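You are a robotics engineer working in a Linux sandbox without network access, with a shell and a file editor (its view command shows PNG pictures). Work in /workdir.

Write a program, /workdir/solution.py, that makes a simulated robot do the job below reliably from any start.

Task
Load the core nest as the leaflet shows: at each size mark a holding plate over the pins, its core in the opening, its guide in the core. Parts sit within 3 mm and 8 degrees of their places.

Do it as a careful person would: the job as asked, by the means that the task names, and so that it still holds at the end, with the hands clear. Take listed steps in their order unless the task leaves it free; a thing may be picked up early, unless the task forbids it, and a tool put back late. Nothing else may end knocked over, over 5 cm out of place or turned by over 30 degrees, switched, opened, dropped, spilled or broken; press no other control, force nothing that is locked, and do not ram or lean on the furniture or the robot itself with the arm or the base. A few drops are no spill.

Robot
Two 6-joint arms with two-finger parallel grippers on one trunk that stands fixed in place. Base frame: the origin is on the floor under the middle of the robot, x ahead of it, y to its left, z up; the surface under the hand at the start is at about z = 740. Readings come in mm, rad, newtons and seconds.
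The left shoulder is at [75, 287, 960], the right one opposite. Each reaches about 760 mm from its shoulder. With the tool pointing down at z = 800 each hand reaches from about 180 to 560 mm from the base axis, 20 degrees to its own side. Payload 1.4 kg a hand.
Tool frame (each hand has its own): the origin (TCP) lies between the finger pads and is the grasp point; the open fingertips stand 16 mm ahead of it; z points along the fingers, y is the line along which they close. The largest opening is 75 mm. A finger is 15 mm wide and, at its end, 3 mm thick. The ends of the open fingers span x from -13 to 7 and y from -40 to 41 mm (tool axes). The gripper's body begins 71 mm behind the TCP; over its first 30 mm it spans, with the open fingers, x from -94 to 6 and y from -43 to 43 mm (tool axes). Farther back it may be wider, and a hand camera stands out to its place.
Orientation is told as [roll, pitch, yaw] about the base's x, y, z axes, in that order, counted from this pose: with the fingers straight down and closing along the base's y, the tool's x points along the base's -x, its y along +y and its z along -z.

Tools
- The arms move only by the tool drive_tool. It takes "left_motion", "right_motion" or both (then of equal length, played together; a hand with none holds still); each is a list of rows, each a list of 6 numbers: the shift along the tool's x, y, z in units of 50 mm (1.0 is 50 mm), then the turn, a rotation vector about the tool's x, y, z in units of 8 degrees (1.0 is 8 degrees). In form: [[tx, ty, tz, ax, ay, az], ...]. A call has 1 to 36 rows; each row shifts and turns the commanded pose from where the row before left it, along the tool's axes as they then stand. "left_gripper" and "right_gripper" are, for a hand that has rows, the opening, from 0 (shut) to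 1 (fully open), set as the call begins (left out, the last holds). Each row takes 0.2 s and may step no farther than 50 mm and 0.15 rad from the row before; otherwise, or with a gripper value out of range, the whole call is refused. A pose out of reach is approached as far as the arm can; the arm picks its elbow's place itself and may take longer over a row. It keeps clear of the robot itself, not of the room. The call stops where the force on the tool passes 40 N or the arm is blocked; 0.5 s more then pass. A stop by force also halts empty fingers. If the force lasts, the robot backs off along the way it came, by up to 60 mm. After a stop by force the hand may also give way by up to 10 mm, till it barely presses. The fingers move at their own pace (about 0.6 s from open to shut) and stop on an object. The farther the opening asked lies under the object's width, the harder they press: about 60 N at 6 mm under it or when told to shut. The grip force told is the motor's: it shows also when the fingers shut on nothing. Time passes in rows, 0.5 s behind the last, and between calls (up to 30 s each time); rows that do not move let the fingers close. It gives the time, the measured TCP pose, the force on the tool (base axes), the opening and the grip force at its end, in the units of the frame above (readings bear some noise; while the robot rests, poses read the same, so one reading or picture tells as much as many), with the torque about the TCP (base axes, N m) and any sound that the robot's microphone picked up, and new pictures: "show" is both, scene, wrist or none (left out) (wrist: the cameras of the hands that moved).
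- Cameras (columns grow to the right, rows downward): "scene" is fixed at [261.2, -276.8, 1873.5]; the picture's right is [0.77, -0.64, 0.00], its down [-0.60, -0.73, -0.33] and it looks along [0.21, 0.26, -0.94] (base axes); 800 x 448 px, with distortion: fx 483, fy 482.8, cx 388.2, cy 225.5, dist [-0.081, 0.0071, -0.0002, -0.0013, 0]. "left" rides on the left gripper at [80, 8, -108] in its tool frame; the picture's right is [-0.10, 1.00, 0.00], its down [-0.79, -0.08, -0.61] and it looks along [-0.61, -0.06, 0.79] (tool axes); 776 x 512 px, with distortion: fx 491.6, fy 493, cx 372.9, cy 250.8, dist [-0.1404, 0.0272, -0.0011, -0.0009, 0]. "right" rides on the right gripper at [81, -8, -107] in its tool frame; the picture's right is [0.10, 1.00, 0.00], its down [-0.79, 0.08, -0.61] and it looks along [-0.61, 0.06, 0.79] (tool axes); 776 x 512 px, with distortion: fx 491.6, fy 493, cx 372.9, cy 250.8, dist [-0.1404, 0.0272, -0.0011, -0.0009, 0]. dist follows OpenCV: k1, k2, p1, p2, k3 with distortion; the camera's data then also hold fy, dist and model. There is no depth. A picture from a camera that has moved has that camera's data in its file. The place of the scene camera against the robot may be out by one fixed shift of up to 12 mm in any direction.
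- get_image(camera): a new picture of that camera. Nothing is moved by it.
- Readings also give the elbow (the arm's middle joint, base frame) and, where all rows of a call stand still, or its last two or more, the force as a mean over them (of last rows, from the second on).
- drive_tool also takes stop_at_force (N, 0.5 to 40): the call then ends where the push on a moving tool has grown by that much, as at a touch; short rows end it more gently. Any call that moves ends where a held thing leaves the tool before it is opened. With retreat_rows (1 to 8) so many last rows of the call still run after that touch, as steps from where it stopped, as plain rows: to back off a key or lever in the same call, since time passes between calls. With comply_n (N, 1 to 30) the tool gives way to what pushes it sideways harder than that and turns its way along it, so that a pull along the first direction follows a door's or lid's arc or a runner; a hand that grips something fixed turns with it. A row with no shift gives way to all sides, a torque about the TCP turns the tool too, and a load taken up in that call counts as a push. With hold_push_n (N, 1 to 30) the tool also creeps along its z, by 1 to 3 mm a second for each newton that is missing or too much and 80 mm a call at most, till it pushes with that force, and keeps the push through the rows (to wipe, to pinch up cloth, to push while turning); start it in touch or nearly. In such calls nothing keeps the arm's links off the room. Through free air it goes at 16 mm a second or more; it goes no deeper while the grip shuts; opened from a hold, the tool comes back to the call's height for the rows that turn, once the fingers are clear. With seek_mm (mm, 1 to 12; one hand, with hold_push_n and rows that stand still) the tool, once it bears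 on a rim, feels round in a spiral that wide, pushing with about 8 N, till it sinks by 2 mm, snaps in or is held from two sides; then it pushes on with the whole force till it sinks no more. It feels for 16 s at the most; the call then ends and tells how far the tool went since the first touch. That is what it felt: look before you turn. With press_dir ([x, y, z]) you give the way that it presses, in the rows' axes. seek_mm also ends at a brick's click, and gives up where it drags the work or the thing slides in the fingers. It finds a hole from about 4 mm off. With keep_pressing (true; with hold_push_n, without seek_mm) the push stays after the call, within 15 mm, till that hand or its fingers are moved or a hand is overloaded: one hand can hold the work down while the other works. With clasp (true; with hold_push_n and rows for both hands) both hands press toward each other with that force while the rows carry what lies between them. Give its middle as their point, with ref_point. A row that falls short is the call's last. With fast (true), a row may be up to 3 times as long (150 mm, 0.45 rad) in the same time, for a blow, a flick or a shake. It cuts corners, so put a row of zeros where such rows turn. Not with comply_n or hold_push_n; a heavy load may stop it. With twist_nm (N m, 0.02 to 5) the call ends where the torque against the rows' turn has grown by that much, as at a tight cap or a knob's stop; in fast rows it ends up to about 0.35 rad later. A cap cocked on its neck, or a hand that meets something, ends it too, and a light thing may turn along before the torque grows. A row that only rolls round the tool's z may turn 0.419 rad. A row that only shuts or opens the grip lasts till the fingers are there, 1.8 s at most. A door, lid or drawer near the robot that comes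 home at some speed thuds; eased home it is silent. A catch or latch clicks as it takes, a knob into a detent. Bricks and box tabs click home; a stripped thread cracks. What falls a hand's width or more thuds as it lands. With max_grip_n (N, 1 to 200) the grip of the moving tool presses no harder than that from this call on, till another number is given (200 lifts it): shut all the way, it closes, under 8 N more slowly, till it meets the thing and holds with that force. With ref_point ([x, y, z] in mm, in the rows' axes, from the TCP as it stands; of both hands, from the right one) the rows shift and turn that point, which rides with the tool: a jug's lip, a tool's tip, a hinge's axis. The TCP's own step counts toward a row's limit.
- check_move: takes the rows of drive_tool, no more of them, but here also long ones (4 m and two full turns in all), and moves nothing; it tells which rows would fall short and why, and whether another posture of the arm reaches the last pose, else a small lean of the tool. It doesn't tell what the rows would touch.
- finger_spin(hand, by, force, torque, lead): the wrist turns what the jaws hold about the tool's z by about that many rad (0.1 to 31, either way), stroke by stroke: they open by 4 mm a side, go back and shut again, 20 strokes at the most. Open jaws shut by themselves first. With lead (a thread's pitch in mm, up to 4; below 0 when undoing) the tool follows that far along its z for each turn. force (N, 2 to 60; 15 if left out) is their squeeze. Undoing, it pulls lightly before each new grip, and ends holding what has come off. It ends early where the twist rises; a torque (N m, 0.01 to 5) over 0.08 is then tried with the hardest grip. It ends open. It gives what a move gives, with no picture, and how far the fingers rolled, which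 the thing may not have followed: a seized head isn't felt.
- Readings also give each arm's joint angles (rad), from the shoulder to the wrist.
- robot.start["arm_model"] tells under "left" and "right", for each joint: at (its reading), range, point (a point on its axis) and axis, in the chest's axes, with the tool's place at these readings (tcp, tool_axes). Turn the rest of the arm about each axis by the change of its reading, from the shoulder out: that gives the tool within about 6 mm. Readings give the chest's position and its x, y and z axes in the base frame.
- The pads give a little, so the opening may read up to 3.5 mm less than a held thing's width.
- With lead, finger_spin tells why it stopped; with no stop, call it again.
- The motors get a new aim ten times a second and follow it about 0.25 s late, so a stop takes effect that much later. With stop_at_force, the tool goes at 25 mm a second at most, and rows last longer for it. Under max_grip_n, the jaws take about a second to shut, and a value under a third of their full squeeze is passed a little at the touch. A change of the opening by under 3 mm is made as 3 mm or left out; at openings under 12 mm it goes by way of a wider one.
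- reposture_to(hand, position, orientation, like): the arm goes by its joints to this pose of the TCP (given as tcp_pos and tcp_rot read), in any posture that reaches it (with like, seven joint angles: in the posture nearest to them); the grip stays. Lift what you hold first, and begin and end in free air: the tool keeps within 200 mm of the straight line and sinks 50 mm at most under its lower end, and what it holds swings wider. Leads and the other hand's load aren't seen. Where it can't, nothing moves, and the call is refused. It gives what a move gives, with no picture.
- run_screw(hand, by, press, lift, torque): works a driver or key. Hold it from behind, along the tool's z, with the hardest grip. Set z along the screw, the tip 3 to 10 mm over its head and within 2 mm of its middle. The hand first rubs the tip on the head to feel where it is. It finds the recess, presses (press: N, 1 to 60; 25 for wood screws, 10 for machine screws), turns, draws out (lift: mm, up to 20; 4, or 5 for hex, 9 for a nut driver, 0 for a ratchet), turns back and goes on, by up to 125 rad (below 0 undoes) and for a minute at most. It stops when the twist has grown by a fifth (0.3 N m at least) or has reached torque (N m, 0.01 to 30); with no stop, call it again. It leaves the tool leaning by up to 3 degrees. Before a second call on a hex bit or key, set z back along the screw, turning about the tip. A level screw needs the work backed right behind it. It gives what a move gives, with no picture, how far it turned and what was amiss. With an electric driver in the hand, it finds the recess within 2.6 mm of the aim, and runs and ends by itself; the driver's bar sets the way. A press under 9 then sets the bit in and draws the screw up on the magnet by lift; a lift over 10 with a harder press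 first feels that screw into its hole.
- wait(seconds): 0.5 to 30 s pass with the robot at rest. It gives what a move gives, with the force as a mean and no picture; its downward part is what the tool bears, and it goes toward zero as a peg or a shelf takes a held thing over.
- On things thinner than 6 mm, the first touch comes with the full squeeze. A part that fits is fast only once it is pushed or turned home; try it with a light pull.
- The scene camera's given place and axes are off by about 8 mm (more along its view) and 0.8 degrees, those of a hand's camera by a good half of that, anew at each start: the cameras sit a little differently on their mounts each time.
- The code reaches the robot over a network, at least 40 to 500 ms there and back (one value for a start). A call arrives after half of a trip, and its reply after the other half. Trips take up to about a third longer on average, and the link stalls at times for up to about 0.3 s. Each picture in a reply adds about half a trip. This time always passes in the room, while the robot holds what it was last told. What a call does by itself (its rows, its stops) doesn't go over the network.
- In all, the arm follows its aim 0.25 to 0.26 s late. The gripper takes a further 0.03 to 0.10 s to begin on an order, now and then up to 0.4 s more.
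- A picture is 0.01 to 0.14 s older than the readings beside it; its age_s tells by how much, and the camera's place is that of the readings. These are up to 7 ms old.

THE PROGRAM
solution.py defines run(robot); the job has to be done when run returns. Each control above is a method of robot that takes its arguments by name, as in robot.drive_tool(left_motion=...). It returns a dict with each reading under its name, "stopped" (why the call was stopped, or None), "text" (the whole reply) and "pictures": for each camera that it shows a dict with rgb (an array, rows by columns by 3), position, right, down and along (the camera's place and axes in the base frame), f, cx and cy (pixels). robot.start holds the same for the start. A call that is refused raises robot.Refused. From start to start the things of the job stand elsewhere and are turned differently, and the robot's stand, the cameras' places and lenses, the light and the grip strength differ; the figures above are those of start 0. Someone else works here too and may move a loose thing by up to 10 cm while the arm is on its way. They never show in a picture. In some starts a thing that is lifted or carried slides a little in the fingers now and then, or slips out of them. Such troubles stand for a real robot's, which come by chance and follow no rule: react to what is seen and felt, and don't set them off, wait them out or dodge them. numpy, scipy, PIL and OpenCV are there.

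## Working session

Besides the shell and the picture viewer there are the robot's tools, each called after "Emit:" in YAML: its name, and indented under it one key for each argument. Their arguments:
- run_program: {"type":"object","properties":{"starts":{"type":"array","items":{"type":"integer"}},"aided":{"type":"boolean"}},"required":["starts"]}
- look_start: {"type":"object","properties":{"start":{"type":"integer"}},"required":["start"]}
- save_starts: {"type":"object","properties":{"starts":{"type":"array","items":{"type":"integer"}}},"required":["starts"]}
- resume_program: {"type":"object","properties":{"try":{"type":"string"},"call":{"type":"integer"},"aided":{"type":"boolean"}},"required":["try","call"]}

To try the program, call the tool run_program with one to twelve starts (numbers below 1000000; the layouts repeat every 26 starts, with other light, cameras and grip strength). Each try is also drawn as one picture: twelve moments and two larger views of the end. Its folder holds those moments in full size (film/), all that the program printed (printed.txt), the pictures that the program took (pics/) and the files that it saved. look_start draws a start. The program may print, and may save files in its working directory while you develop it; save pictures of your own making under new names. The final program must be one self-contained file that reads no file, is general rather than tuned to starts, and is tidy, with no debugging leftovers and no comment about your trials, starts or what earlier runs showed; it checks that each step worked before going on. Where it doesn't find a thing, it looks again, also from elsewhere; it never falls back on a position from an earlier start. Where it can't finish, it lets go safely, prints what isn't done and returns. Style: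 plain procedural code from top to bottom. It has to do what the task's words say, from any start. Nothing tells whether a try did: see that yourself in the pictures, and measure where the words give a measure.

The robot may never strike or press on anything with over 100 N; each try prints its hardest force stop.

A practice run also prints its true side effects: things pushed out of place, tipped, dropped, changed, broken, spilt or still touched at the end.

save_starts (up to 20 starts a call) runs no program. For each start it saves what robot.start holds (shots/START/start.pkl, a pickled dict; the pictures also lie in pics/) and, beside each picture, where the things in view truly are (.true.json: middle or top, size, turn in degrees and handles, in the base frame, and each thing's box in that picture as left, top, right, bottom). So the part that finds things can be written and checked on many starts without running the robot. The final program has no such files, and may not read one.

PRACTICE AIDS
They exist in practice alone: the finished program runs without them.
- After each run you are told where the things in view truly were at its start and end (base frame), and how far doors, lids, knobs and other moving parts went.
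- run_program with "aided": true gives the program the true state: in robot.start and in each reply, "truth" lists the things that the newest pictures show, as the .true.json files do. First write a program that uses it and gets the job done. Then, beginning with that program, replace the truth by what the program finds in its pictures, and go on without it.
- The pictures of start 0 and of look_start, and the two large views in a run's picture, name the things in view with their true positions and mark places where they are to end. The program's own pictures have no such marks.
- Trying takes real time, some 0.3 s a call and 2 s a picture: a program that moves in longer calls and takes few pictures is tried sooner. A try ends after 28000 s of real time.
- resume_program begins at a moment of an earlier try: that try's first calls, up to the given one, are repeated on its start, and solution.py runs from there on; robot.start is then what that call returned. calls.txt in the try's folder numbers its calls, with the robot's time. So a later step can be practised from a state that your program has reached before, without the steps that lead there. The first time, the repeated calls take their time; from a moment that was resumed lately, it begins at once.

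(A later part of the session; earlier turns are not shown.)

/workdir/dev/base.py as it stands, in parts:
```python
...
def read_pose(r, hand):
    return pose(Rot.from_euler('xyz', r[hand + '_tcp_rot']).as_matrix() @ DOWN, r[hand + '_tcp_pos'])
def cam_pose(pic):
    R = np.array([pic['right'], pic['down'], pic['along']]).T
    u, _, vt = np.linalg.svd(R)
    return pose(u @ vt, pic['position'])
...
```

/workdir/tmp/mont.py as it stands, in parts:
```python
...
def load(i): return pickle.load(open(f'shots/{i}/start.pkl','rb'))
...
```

```bash
cd /workdir; mkdir -p src; cat > src/a_geometry.py <<'E'
"""Loads the core nest: three holding plates, then their cores, then their guides.

The hand cameras do the measuring. Edge models of the nest and the parts are fitted to the
pictures; the nest serves to calibrate both arms, and a held part is steered onto its seat by
seeing the two in one picture. Lengths are in mm, angles in rad, poses are 4 x 4 matrices.
"""
from types import SimpleNamespace

import cv2
import numpy as np
from scipy.optimize import least_squares
from scipy.spatial.transform import Rotation

DEG = np.pi / 180
HANDS = ("left", "right")
SIZES = ("small", "medium", "large")
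KINDS = ("plate", "core", "guide")
NEST = ("nest", 1)  # a thing's name is (kind, size)

# The nest's origin is the middle of its top, with x from the small mark to the large one.
# A part's origin is the middle of its underside; a plate's x runs through its pin holes.
NEST_TOP = 780.0
NEST_HEIGHT = 40.0
STAND_HEIGHT = 28.0
PITCH = 126.0
PIN_X, PIN_HEIGHT = 42.0, 15.0
PLATE_RADIUS = 52.0
CORE_HALF = (21.0, 25.0, 29.0)
BORE = (10.85, 13.35, 15.85)
SLOT_END = (16.4, 19.9, 23.4)
FLANGE = (14.0, 16.5, 19.0)
PLAY = 0.38
STEM_RADIUS = 8.0
HEIGHT = {"plate": 10.0, "core": 26.0, "guide": 44.0}
SEAT_Z = {"plate": 0.0, "core": 0.0, "guide": 6.0}
RIM_Z = {"plate": PIN_HEIGHT, "core": 10.0, "guide": 26.0}
TURNS = {"plate": 2, "core": 4, "guide": 24}  # ways round in which a part fits

# The gripper, in the tool frame.
DOWN = np.diag([-1.0, 1.0, -1.0])
TIP = np.array([0.5, 0.0, 16.0])
FULL_OPENING = 75.0
FINGER_Z = (-58.0, -35.0, -8.0, 16.0)
FINGER_BACK = (-90.0, -60.0, -28.0, -6.0)
FINGER_THICKNESS = (28.0, 18.5, 7.0, 2.8)


# ---------------------------------------------------------------- poses

def pose(rotation=np.eye(3), position=(0, 0, 0)):
    T = np.eye(4)
    T[:3, :3], T[:3, 3] = rotation, position
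    return T


def rot(vector):
    return cv2.Rodrigues(np.asarray(vector, float))[0]


def rotvec(R):
    return Rotation.from_matrix(R).as_rotvec()


def inv(T):
    return pose(T[:3, :3].T, -T[:3, :3].T @ T[:3, 3])


def apply(T, points):
    return points @ T[:3, :3].T + T[:3, 3]


def shift(x=0.0, y=0.0, z=0.0):
    return pose(position=(x, y, z))


def flat(position, yaw=0.0):
    return pose(rot([0, 0, yaw]), position)


def twist(x):
    """The pose with the rotation vector x[:3] and the position x[3:]."""
    return pose(rot(x[:3]), x[3:6])


def untwist(T):
    return np.r_[rotvec(T[:3, :3]), T[:3, 3]]


def yaw_of(T):
    return np.arctan2(T[1, 0] - T[0, 1], T[0, 0] + T[1, 1])


def tilt_of(T):
    return np.arccos(np.clip(T[2, 2], -1, 1))


def wrap(angle, period=2 * np.pi):
    return (angle + period / 2) % period - period / 2


def tool_axes(yaw, lean=0.0):
    """Fingers down, then leaning ahead, then turned about the vertical."""
    return rot([0, 0, yaw]) @ rot([0, -lean, 0]) @ DOWN


def grid(*axes):
    return np.stack(np.meshgrid(*axes, indexing="ij"), -1).reshape(-1, len(axes)).astype(float)


# ---------------------------------------------------------------- shapes
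# An edge point is a row: place (3), tangent (3), direction of the darker side (3, zero if
# unknown), and a flag for the middle of a yellow line.

def edge_rows(places, tangents, darker=0.0, yellow=0.0):
    rows = np.zeros((len(places), 10))
    rows[:, :3], rows[:, 3:6], rows[:, 6:9], rows[:, 9] = places, tangents, darker, yellow
    return rows


def level_curve(places, normals, z, darker, yellow=0.0):
    """Edge points from complex places and outward normals; darker is 1 outside, -1 inside."""
    outward = np.c_[normals.real, normals.imag, np.zeros(len(places))]
    return edge_rows(np.c_[places.real, places.imag, np.full(len(places), z)],
                     np.cross([0, 0, 1], outward), darker * outward, yellow)


def arc(radius, z, angles, darker=0, x=0.0):
    normals = np.exp(1j * np.asarray(angles))
    return level_curve(x + radius * normals, normals, z, darker)


def circle(radius, z, count, darker=0, x=0.0):
    return arc(radius, z, np.arange(count) * 2 * np.pi / count, darker, x)


def rounded_square(half, radius, z, darker=0, x=0.0, yellow=0.0):
    along = np.linspace(-0.9, 0.9, 10) * (half - radius)
    corner = np.exp(1j * (np.arange(4) + 0.5) * np.pi / 8)
    quarters = 1j ** np.arange(4)[:, None]
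    places = np.r_[half + 1j * along, (half - radius) * (1 + 1j) + radius * corner] * quarters
    normals = np.r_[np.ones(10), corner] * quarters
    return level_curve(x + places.ravel(), normals.ravel(), z, darker, yellow)


def line(start, end, count, darker=0.0):
    start, end = np.array(start, float), np.array(end, float)
    places = start + (np.arange(count)[:, None] + 0.5) / count * (end - start)
    return edge_rows(places, (end - start) / np.linalg.norm(end - start), darker)


def nest_edges():
    edges = [line((-186, 59, 0), (186, 59, 0), 16, (0, -1, 0))]
    for size in range(3):
        x = (size - 1) * PITCH
        edges.append(rounded_square(CORE_HALF[size] - 0.6, 7.8, 0, x=x, yellow=1))
        for z, side in ((-5.0, 1), (-27.6, -1)):
            edges.append(line((x - 42, -60.8, z), (x + 42, -60.8, z), 7, (0, 0, side)))
            end = x + 42.4 * side
            edges.append(line((end, -60.8, -5), (end, -60.8, -27), 4, (side, 0, 0)))
    return edges


def plate_edges(size):
    half = CORE_HALF[size] + PLAY
    return [circle(PLATE_RADIUS, 10, 72, 1), rounded_square(half, 8.9, 10, -1),
            circle(4.3, 10, 10, -1, PIN_X), circle(4.3, 10, 10, -1, -PIN_X)]


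def core_edges(size):
    teeth = np.arange(12) * 30 * DEG
    edges = [rounded_square(CORE_HALF[size], 8.5, 26, 1),
             arc(BORE[size], 26, np.r_[teeth - 0.1, teeth + 0.1], -1),
             arc(SLOT_END[size], 26, teeth + 15 * DEG, -1)]
    for side in (-1, 1):
        outward = np.exp(1j * (teeth + (15 + 7 * side) * DEG))
        edges.append(level_curve((SLOT_END[size] - 2) * outward, 1j * outward, 26, -side))
    return edges


def guide_edges(size, eye):
    toward = np.arctan2(eye[1], eye[0])
    body = BORE[size] - PLAY
    edges = [circle(body, 0, 48), circle(FLANGE[size], 23.8, 48),
             arc(7.0, 44, toward + np.pi + np.linspace(-0.7, 0.7, 6))]
    for radius, low, high, count in ((body, 1, 19, 9), (STEM_RADIUS, 26, 42, 6)):
        graze = np.arccos(min(1.0, radius / (np.hypot(*eye[:2]) + 1e-6)))
        for angle in (toward - graze, toward + graze):
            x, y = radius * np.cos(angle), radius * np.sin(angle)
            edges.append(line((x, y, low), (x, y, high), count))
    return edges


def edges_of(name, eye, with_foot=False):
    """The edge points of a thing for a camera at eye, all in the thing's own frame."""
    kind, size = name
    if kind == "nest":
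        edges = nest_edges()
    elif kind == "plate":
        edges = plate_edges(size) + with_foot * [circle(PLATE_RADIUS, 0, 48, -1)]
    elif kind == "core":
        edges = core_edges(size) + with_foot * [rounded_square(CORE_HALF[size], 8.5, 0, -1)]
    else:
        edges = guide_edges(size, eye)
    return np.vstack(edges)


def finger_edges(opening):
    """The outline of the two fingers' ends as their own camera sees it."""
    edges = []
    for side in (-1, 1):
        y, inward = side * opening / 2, (0, -side, 0)
        edges += [line((6.8, y + side * 2.8, 15), (6.5, y + side * 6.6, -5), 12, inward),
                  line((6.2, y + side * 7.5, -10), (5.8, y + side * 16.1, -30), 10, inward),
                  line((6.5, y + side * 0.3, 16), (6.5, y + side * 1.5, 16), 4, (0, 0, -1)),
                  line((-7.0, y, 14), (-26.1, y, -10), 14, (0, side, 0)),
                  line((4.0, y, 16), (-4.7, y, 16), 4, (0, side, 0))]
    return np.vstack(edges)


def prism(outline_distance, z, low, high):
    vertical = np.maximum(low - z, z - high)
    inside = np.minimum(np.maximum(outline_distance, vertical), 0)
    return inside + np.hypot(np.maximum(outline_distance, 0), np.maximum(vertical, 0))


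def box_distance(x, y, half_x, half_y, radius=0.0):
    return prism(np.abs(x) - half_x + radius, y, radius - half_y, half_y - radius) - radius


def distance_to(name, points):
    """The distance of points from a thing (negative inside), in the thing's own frame."""
    kind, size = name
    x, y, z = np.moveaxis(points, -1, 0)
    radial, half = np.hypot(x, y), CORE_HALF[size]
    if kind == "plate":
        opening = box_distance(x, y, half + PLAY, half + PLAY, 8.9)
        return prism(np.maximum(radial - PLATE_RADIUS, -opening), z, 0, 10)
    if kind == "core":
        return prism(np.maximum(box_distance(x, y, half, half, 8.5), BORE[size] - radial), z, 0, 26)
    if kind == "guide":
        return np.min([prism(radial - BORE[size] + PLAY, z, 0, 20),
                       prism(radial - FLANGE[size], z, 20, 23.8),
                       prism(radial - STEM_RADIUS, z, 20, 43)], axis=0)
    pin = np.abs(np.abs(x) - PITCH * (np.abs(x) > PITCH / 2)) - PIN_X
    return np.min([prism(box_distance(x, y, 186.5, 60), z, -30, 0),
                   prism(box_distance(x, y, 214, 66), z, -NEST_HEIGHT, -30),
                   prism(np.hypot(pin, y) - 4, z, 0, PIN_HEIGHT)], axis=0)


def inside_gripper(points, opening, margin):
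    x, y, z = np.moveaxis(points, -1, 0)
    beyond = np.abs(y) - opening / 2
    finger = ((z < 16 + margin) & (z > -58) & (x < 6.5 + margin) & (beyond > -margin)
              & (x > np.interp(z, FINGER_Z, FINGER_BACK) - margin)
              & (beyond < np.interp(z, FINGER_Z, FINGER_THICKNESS) + margin))
    return finger | ((z < -53) & (x < 9) & (x > -94) & (np.abs(y) < 70))


def gripper_points(opening):
    """Points spread over the fingers, the body, the wrist and the camera."""
    z, across, out, side = grid(np.linspace(-58, 16, 16), np.linspace(0, 1, 5), (0, 1), (-1, 1)).T
    thickness = np.interp(z, FINGER_Z, FINGER_THICKNESS)
    fingers = np.c_[6.5 + across * (np.interp(z, FINGER_Z, FINGER_BACK) - 6.5),
                    side * (opening / 2 + out * thickness), z]
    half = max(45.0, opening / 2 + 28)
    body = grid(np.linspace(-94, 8, 6), np.linspace(-half, half, 7), (-60, -80, -100))
    wrist = grid((-85, -44, -3), (-40, 0, 40), (-130, -170, -210))
    camera = grid((30, 50, 68, 80, 94), (-20, 0, 20), (-120, -96))
    return np.vstack([fingers, body, wrist, camera])


def part_points(name):
    """Points spread over a part's outside."""
    kind, size = name
    if kind == "core":
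        rings = [rounded_square(CORE_HALF[size], 8.5, z)[::2] for z in (0, 26)]
    else:
        radius = PLATE_RADIUS if kind == "plate" else FLANGE[size]
        rings = [circle(radius, z, 24) for z in (0, HEIGHT[kind] / 2, HEIGHT[kind])]
    return np.vstack(rings)[:, :3]
E
cat > src/b_vision.py <<'E'


# ---------------------------------------------------------------- pictures

EDGE_CONTRAST = 0.035  # the weakest edge that counts, as a share of the picture's brightness
RESTING = np.array([0.7 * DEG, 0.7 * DEG, 20 * DEG, 20, 20, 3])  # how far a fit may stray
LOOSE = np.array([6 * DEG, 6 * DEG, 20 * DEG, 30, 30, 20])


def make_view(picture, tool, mount, opening):
    """A picture made ready for fitting, with the poses of its tool and its camera."""
    rgb = picture["rgb"].astype(np.float32)
    rgb = cv2.GaussianBlur(rgb / np.percentile(rgb[::4, ::4], 80), (0, 0), 0.8)
    yellow = cv2.GaussianBlur(rgb[..., 0] + rgb[..., 1] - 2 * rgb[..., 2], (0, 0), 0.7)
    yellow = cv2.morphologyEx(yellow, cv2.MORPH_TOPHAT, np.ones((13, 13), np.uint8))
    return SimpleNamespace(picture=picture, rgb=rgb, yellow=yellow, fields={}, tool=tool,
                           camera=tool @ mount, opening=opening)


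def project(view, points):
    p = view.picture
    local = apply(inv(view.camera), points)
    depth = np.maximum(local[..., 2], 1e-3)
    x, y = np.clip(local[..., 0] / depth, -1.5, 1.5), np.clip(local[..., 1] / depth, -1.5, 1.5)
    k1, k2, p1, p2, k3 = p["dist"]
    r2 = x * x + y * y
    scale = 1 + r2 * (k1 + r2 * (k2 + r2 * k3))
    return np.stack([p["cx"] + p["f"] * (x * scale + 2 * p1 * x * y + p2 * (r2 + 2 * x * x)),
                     p["cy"] + p["fy"] * (y * scale + p1 * (r2 + 2 * y * y) + 2 * p2 * x * y)], -1)


def on_plane(view, pixels, z):
    """Where the rays through these pixels meet the level z."""
    p = view.picture
    matrix = np.array([[p["f"], 0, p["cx"]], [0, p["fy"], p["cy"]], [0, 0, 1]])
    rays = cv2.undistortPoints(pixels.reshape(-1, 1, 2), matrix, np.array(p["dist"]))[:, 0]
    rays = np.c_[rays, np.ones(len(rays))] @ view.camera[:3, :3].T
    eye = view.camera[:3, 3]
    return eye + rays * ((z - eye[2]) / np.minimum(rays[:, 2:], -1e-3))


def sample(image, pixels):
    pixels = pixels.astype(np.float32)
    pieces = np.array_split(pixels, len(pixels) // 30000 + 1)
    return np.concatenate([cv2.remap(image, piece, None, cv2.INTER_LINEAR) for piece in pieces])


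def in_frame(view, pixels, border=6):
    rows, columns = view.yellow.shape
    return ((pixels > border) & (pixels < (columns - border, rows - border))).all(-1)


def visible_edges(view, name, T, things, with_foot=False):
    """The edge points of a thing at T that neither it, the gripper nor other things hide."""
    eye = view.camera[:3, 3]
    edges = edges_of(name, apply(inv(T), eye), with_foot)
    edges = edges[in_frame(view, project(view, apply(T, edges[:, :3])))]
    places = apply(T, edges[:, :3])[:, None]
    rays = eye - places
    length = np.linalg.norm(rays, axis=2, keepdims=True)
    near_eye = eye - rays / length * np.minimum(np.arange(60, 220, 2.0)[:, None], length)
    hidden = inside_gripper(apply(inv(view.tool), near_eye), view.opening, 1.2).any(1)
    near_place = places + rays / length * np.geomspace(1.5, 130, 36)[:, None]
    hidden |= (distance_to(name, apply(inv(T), near_place)) < -0.2).any(1)
    for other, where in things.items():
        if other != name and (other == NEST or np.linalg.norm(where[:3, 3] - T[:3, 3]) < 330):
            slack = -2.5 if other == NEST and name[0] != "nest" else 0.3
            hidden |= (distance_to(other, apply(inv(where), near_place)) < slack).any(1)
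    return edges[~hidden]


def image_normals(view, places, tangents):
    pixels = project(view, places)
    along = project(view, places + 0.05 * tangents) - pixels
    normals = np.stack([along[..., 1], -along[..., 0]], -1)
    return pixels, normals / (np.linalg.norm(normals, axis=-1, keepdims=True) + 1e-12)


def measure_edges(view, T, edges, reach):
    """For each edge point: its pixel, its normal, how far off an edge is, whether there is one."""
    places = apply(T, edges[:, :3])
    pixels, normals = image_normals(view, places, edges[:, 3:6] @ T[:3, :3].T)
    darker = project(view, places + 0.05 * edges[:, 6:9] @ T[:3, :3].T) - pixels
    darker = np.sign((darker * normals).sum(1))[:, None]
    steps = np.arange(-reach - 4, reach + 4.1, 0.5)
    across = pixels[:, None] + steps[:, None] * normals[:, None]
    along = (normals[:, ::-1] * (-1, 1))[:, None]
    colour = sum(sample(view.rgb, across + k * along) for k in (-1.5, 0, 1.5)) / 3
    change = colour[:, 5:-9] - colour[:, 9:-5]
    strength = np.sqrt((change ** 2).mean(2))
    strength *= darker * change.mean(2) > -0.5 * strength
    yellow = cv2.GaussianBlur(sample(view.yellow, across), (15, 1), 3.5)[:, 7:-7] / 4
    strength = np.where(edges[:, 9:] > 0, yellow, strength)
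    before, here, after = strength[:, :-2], strength[:, 1:-1], strength[:, 2:]
    peak = (here >= before) & (here > after) & (here > EDGE_CONTRAST) & (before * after > 0)
    offsets = steps[8:-8] + 0.25 * (before - after) / np.minimum(before - 2 * here + after, -1e-9)
    merit = np.log(np.clip(here, 1e-3, 6 * EDGE_CONTRAST)) - np.abs(steps[8:-8]) / reach
    best = np.arange(len(edges)), np.where(peak, merit, -np.inf).argmax(1)
    return pixels, normals, np.where(peak[best], offsets[best], 0), peak[best]


def fit_edges(view, edges, T, prior, spread, reaches):
    """Moves T till its edges lie on the picture's. Gives it and the share of edges that do."""
    stiffness = np.diag(1 / spread ** 2)
    for reach in reaches:
        pixels, normals, offsets, found = measure_edges(view, T, edges, reach)
        slopes = np.stack([((project(view, apply(T @ twist(d), edges[:, :3])) - pixels)
                            * normals).sum(1) * 1e4 for d in np.eye(6) * 1e-4], 1)
        strayed, step = untwist(inv(prior) @ T), np.zeros(6)
        for scale in np.array([1.0, 0.6, 0.4, 0.3, 0.25, 0.25]) * reach:
            weights = found / (1 + ((offsets - slopes @ step) / scale) ** 2) ** 2
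            weighted = slopes.T * weights / (0.3 * reach) ** 2
            step = np.linalg.solve(weighted @ slopes + stiffness,
                                   weighted @ offsets - stiffness @ strayed)
        T = T @ twist(step)
    return T, np.mean(found & (np.abs(offsets - slopes @ step) < 0.7))


def fit_thing(view, name, T, things, spread=RESTING, with_foot=True, reach=8, prior=None):
    """Fits a thing's edges from the pose T on. Gives its pose, its quality and its edge count."""
    prior = T if prior is None else prior
    for reaches in ((reach, 0.6 * reach, 4), (3, 2, 2)):
        edges = visible_edges(view, name, T, things, with_foot)
        if len(edges) < 25:
            return SimpleNamespace(pose=T, quality=0.0, count=0)
        T, quality = fit_edges(view, edges, T, prior, spread, np.round(reaches))
    return SimpleNamespace(pose=T, quality=quality, count=len(edges))


def direction_field(view, yellow, blur):
    """For each pixel, the direction of the edges around it, as a vector of twice their angle."""
    if (yellow, blur) not in view.fields:
        image = view.yellow[..., None] / 4 if yellow else view.rgb
        dy, dx = np.gradient(image, axis=(0, 1))
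        xx, xy, yy = (cv2.GaussianBlur(product.mean(2), (0, 0), 1.0)
                      for product in (dx * dx, dx * dy, dy * dy))
        field = np.dstack([xx - yy, 2 * xy]) / (xx + yy + (0.6 * EDGE_CONTRAST) ** 2)[..., None]
        view.fields[yellow, blur] = cv2.GaussianBlur(field, (0, 0), blur)
    return view.fields[yellow, blur]


def agreement(view, edges, T, shifts, blur):
    """How well the picture's edges agree with a thing's, for each shift of the pose T."""
    places = apply(T, edges[:, :3]) + shifts[:, None]
    pixels, normals = image_normals(view, places, edges[:, 3:6] @ T[:3, :3].T)
    field = sample(direction_field(view, bool(edges[:, 9].all()), blur), pixels)
    nx, ny = normals[..., 0], normals[..., 1]
    return (field[..., 0] * (nx * nx - ny * ny) + field[..., 1] * 2 * nx * ny).mean(1)


def best_match(view, name, poses, shifts, things, blur=2.0):
    """Of these poses with these shifts, the one at which a thing agrees best with the picture."""
    best, best_pose = -np.inf, poses[0]
    for T in poses:
        edges = visible_edges(view, name, T, things if name != NEST else {}, True)
        if name == NEST:
            edges = edges[edges[:, 9] > 0]
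        if len(edges) >= 20:
            scores = agreement(view, edges[::len(edges) // 60 + 1], T, shifts, blur)
            if scores.max() > best:
                best, best_pose = scores.max(), shift(*shifts[scores.argmax()]) @ T
    return best_pose


def level_shifts(span, step):
    steps = np.arange(-span, span + 0.1, step)
    return grid(steps, steps, [0])


def round_spots(view, name, z, count):
    """The likeliest places, at the level z, of the circle that a part shows from above."""
    kind, size = name
    radius, height = {"plate": (PLATE_RADIUS, 10), "core": (BORE[size], 26),
                      "guide": (FLANGE[size], 24)}[kind]
    rows, columns = (np.arange(0, n, 3) for n in view.yellow.shape)
    pixels = grid(rows, columns)[:, ::-1].copy()
    places = on_plane(view, pixels, z + height)
    wanted = np.linalg.norm(places - view.camera[:3, 3], axis=1) < 620
    if kind == "guide":
        red, green, blue = sample(view.rgb, pixels[:, None])[:, 0].T
        wanted &= (red > 0.98 * green) & (red < 1.4 * green) & (green > 1.05 * blue) & (red > 0.6)
    scores = np.zeros(len(pixels), np.float32)
    if wanted.any():
        scores[wanted] = agreement(view, circle(radius, 0, 20), pose(), places[wanted], 2.0)
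    image = scores.reshape(len(rows), len(columns))
    peaks = np.flatnonzero((image == cv2.dilate(image, np.ones((9, 9)))) & (image > 0.1))
    return places[peaks[np.argsort(-scores[peaks])[:count]]] - (0, 0, height)


def fit_upright(view, name, place, things):
    """Fits a part that stands near this place, turned any way."""
    kind = name[0]
    yaws = [0.0] if kind == "guide" else np.arange(0, 2 * np.pi / TURNS[kind], 7.5 * DEG)
    others = {other: T for other, T in things.items()
              if other == NEST or np.linalg.norm(T[:2, 3] - place[:2]) > 15 or other[0] != kind}
    T = best_match(view, name, [flat(place, yaw) for yaw in yaws], level_shifts(4.5, 1.5), {})
    return fit_thing(view, name, T, others, reach=6)
E
cat > tmp/t1.py <<'E'
import sys,pickle,time,json
exec(open('src/a_geometry.py').read()+open('src/b_vision.py').read())
np.set_printoptions(precision=1,suppress=True,linewidth=200)
sys.path.insert(0,'dev'); import base,vis
# right-hand survey pictures with a camera pose corrected by the nest
for k in (2,3,5):
    st,log=pickle.load(open(f'runs/006_start{k}/e3.pkl','rb'))
    truth={t['name']:t for t in json.load(open(f'shots/{k}/pics/000_scene.true.json'))['things']}
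    for tag,h,T,r in log[:2]:
        pic=r['pictures'][h]; tool=base.read_pose(r,h); X=inv(tool)@base.cam_pose(pic)
        v=make_view(pic,tool,X,75); t=time.time()
        for kind in (('plate',) if h=='left' else ('core','guide')):
            z=768 if kind=='plate' else 740
            spots=[]
            for size in range(3):
                for p in round_spots(v,(kind,size),z,4):
                    if all(np.linalg.norm(p-s)>8 for s in spots): spots.append(p)
            for p in spots:
                F=[fit_upright(v,(kind,s),p,{}) for s in range(3)]
                print(k,h,kind,p[:2].round(0),[(round(float(f.quality),2),f.count) for f in F])
        print(time.time()-t,[(n[0]+n.split()[-1][0],t['centre'][:2]) for n,t in truth.items()] if h=='right' else '')
E
python3 tmp/t1.py | sed 's/  */ /g'
```

```text
2 left plate [563. 292.] [(0.48, 140), (0.62, 127), (0.96, 135)]
2 left plate [457. 350.] [(0.63, 170), (0.96, 170), (0.62, 170)]
2 left plate [456. 220.] [(0.76, 87), (0.53, 89), (0.5, 80)]
2 left plate [693. 195.] [(0.0, 0), (0.0, 0), (0.0, 0)]
1.192786455154419 
2 right core [ 582. -667.] [(0.32, 53), (0.3, 43), (0.27, 48)]
2 right core [ 443. -426.] [(0.3, 61), (0.19, 64), (0.12, 64)]
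2 right core [ 322. -427.] [(0.11, 145), (0.06, 143), (0.03, 144)]
2 right core [ 421. -425.] [(0.34, 58), (0.1, 72), (0.08, 92)]
2 right core [ 566. -643.] [(0.17, 130), (0.14, 113), (0.19, 98)]
2 right core [ 433. -335.] [(0.11, 145), (0.08, 144), (0.08, 145)]
2 right guide [ 321. -425.] [(0.69, 78), (0.39, 85), (0.4, 84)]
2 right guide [ 441. -424.] [(0.65, 49), (0.84, 45), (0.72, 43)]
2 right guide [ 422. -423.] [(0.29, 56), (0.18, 60), (0.14, 59)]
2 right guide [ 435. -332.] [(0.42, 90), (0.73, 90), (0.31, 91)]
2 right guide [ 430. -419.] [(0.24, 63), (0.19, 59), (0.22, 59)]
1.1827046871185303 [('sp', [464.0, 233.0]), ('sc', [554.0, -562.0]), ('sg', [327.0, -427.0]), ('mp', [464.0, 367.0]), ('mc', [584.0, -340.0]), ('mg', [454.0, -346.0]), ('lp', [571.0, 310.0]), ('lc', [596.0, -445.0]), ('lg', [455.0, -444.0]), ('ck', [505.0, -715.0])]
3 left plate [468. 297.] [(0.96, 170), (0.64, 170), (0.64, 170)]
3 left plate [581. 394.] [(0.46, 84), (0.53, 88), (0.91, 82)]
3 left plate [441. 289.] [(0.07, 170), (0.12, 170), (0.11, 169)]
3 left plate [578. 370.] [(0.1, 109), (0.08, 111), (0.09, 111)]
1.3068211078643799 
3 right core [ 591. -672.] [(0.32, 88), (0.14, 76), (0.25, 67)]
3 right core [ 511. -422.] [(0.11, 140), (0.1, 109), (0.07, 106)]
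3 right core [ 419. -324.] [(0.1, 145), (0.1, 144), (0.06, 144)]
3 right core [ 523. -339.] [(0.09, 139), (0.13, 145), (0.08, 135)]
3 right core [ 578. -642.] [(0.12, 136), (0.2, 116), (0.2, 104)]
3 right core [ 536. -423.] [(0.22, 106), (0.19, 97), (0.12, 116)]
3 right guide [ 418. -324.] [(0.38, 86), (0.62, 88), (0.28, 88)]
3 right guide [ 580. -644.] [(0.11, 81), (0.26, 96), (0.21, 89)]
3 right guide [ 516. -420.] [(0.18, 84), (0.22, 94), (0.22, 94)]
3 right guide [ 538. -421.] [(0.47, 94), (0.4, 94), (0.55, 87)]
3 right guide [ 726. -270.] [(0.0, 0), (0.0, 0), (0.0, 0)]
1.227841854095459 [('sp', [464.0, 283.0]), ('sc', [624.0, -467.0]), ('sg', [499.0, -491.0]), ('mp', [495.0, 426.0]), ('mc', [563.0, -306.0]), ('mg', [411.0, -314.0]), ('lp', [583.0, 372.0]), ('lc', [684.0, -389.0]), ('lg', [545.0, -417.0]), ('ck', [505.0, -665.0])]
5 left plate [477. 299.] [(0.91, 170), (0.58, 170), (0.59, 170)]
5 left plate [587. 360.] [(0.55, 98), (0.58, 98), (0.84, 96)]
5 left plate [451. 287.] [(0.09, 160), (0.11, 164), (0.15, 164)]
5 left plate [510. 454.] [(0.7, 27), (0.7, 27), (0.7, 27)]
1.1506383419036865 
5 right core [ 521. -449.] [(0.24, 72), (0.66, 74), (0.54, 67)]
5 right core [ 363. -541.] [(0.13, 145), (0.1, 144), (0.11, 144)]
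5 right core [ 433. -331.] [(0.19, 145), (0.14, 144), (0.13, 144)]
5 right core [ 307. -179.] [(0.12, 144), (0.09, 144), (0.06, 144)]
5 right core [ 532. -642.] [(0.12, 113), (0.11, 105), (0.11, 105)]
5 right core [ 302. -188.] [(0.1, 145), (0.08, 144), (0.07, 145)]
5 right core [ 386. -544.] [(0.94, 144), (0.17, 145), (0.08, 136)]
5 right guide [ 429. -332.] [(0.35, 89), (0.38, 88), (0.66, 90)]
5 right guide [ 306. -181.] [(0.4, 86), (0.67, 86), (0.36, 88)]
5 right guide [ 531. -649.] [(0.2, 92), (0.18, 77), (0.17, 72)]
5 right guide [ 521. -258.] [(0.18, 94), (0.27, 94), (0.23, 93)]
5 right guide [ 727. -213.] [(0.0, 0), (0.0, 0), (0.0, 0)]
1.2694883346557617 [('sp', [464.0, 283.0]), ('sc', [417.0, -545.0]), ('sg', [530.0, -315.0]), ('mp', [502.0, 434.0]), ('mc', [643.0, -312.0]), ('mg', [301.0, -183.0]), ('lp', [571.0, 337.0]), ('lc', [553.0, -430.0]), ('lg', [436.0, -318.0]), ('ck', [505.0, -665.0]), ('bc', [505.0, -765.0])]
```

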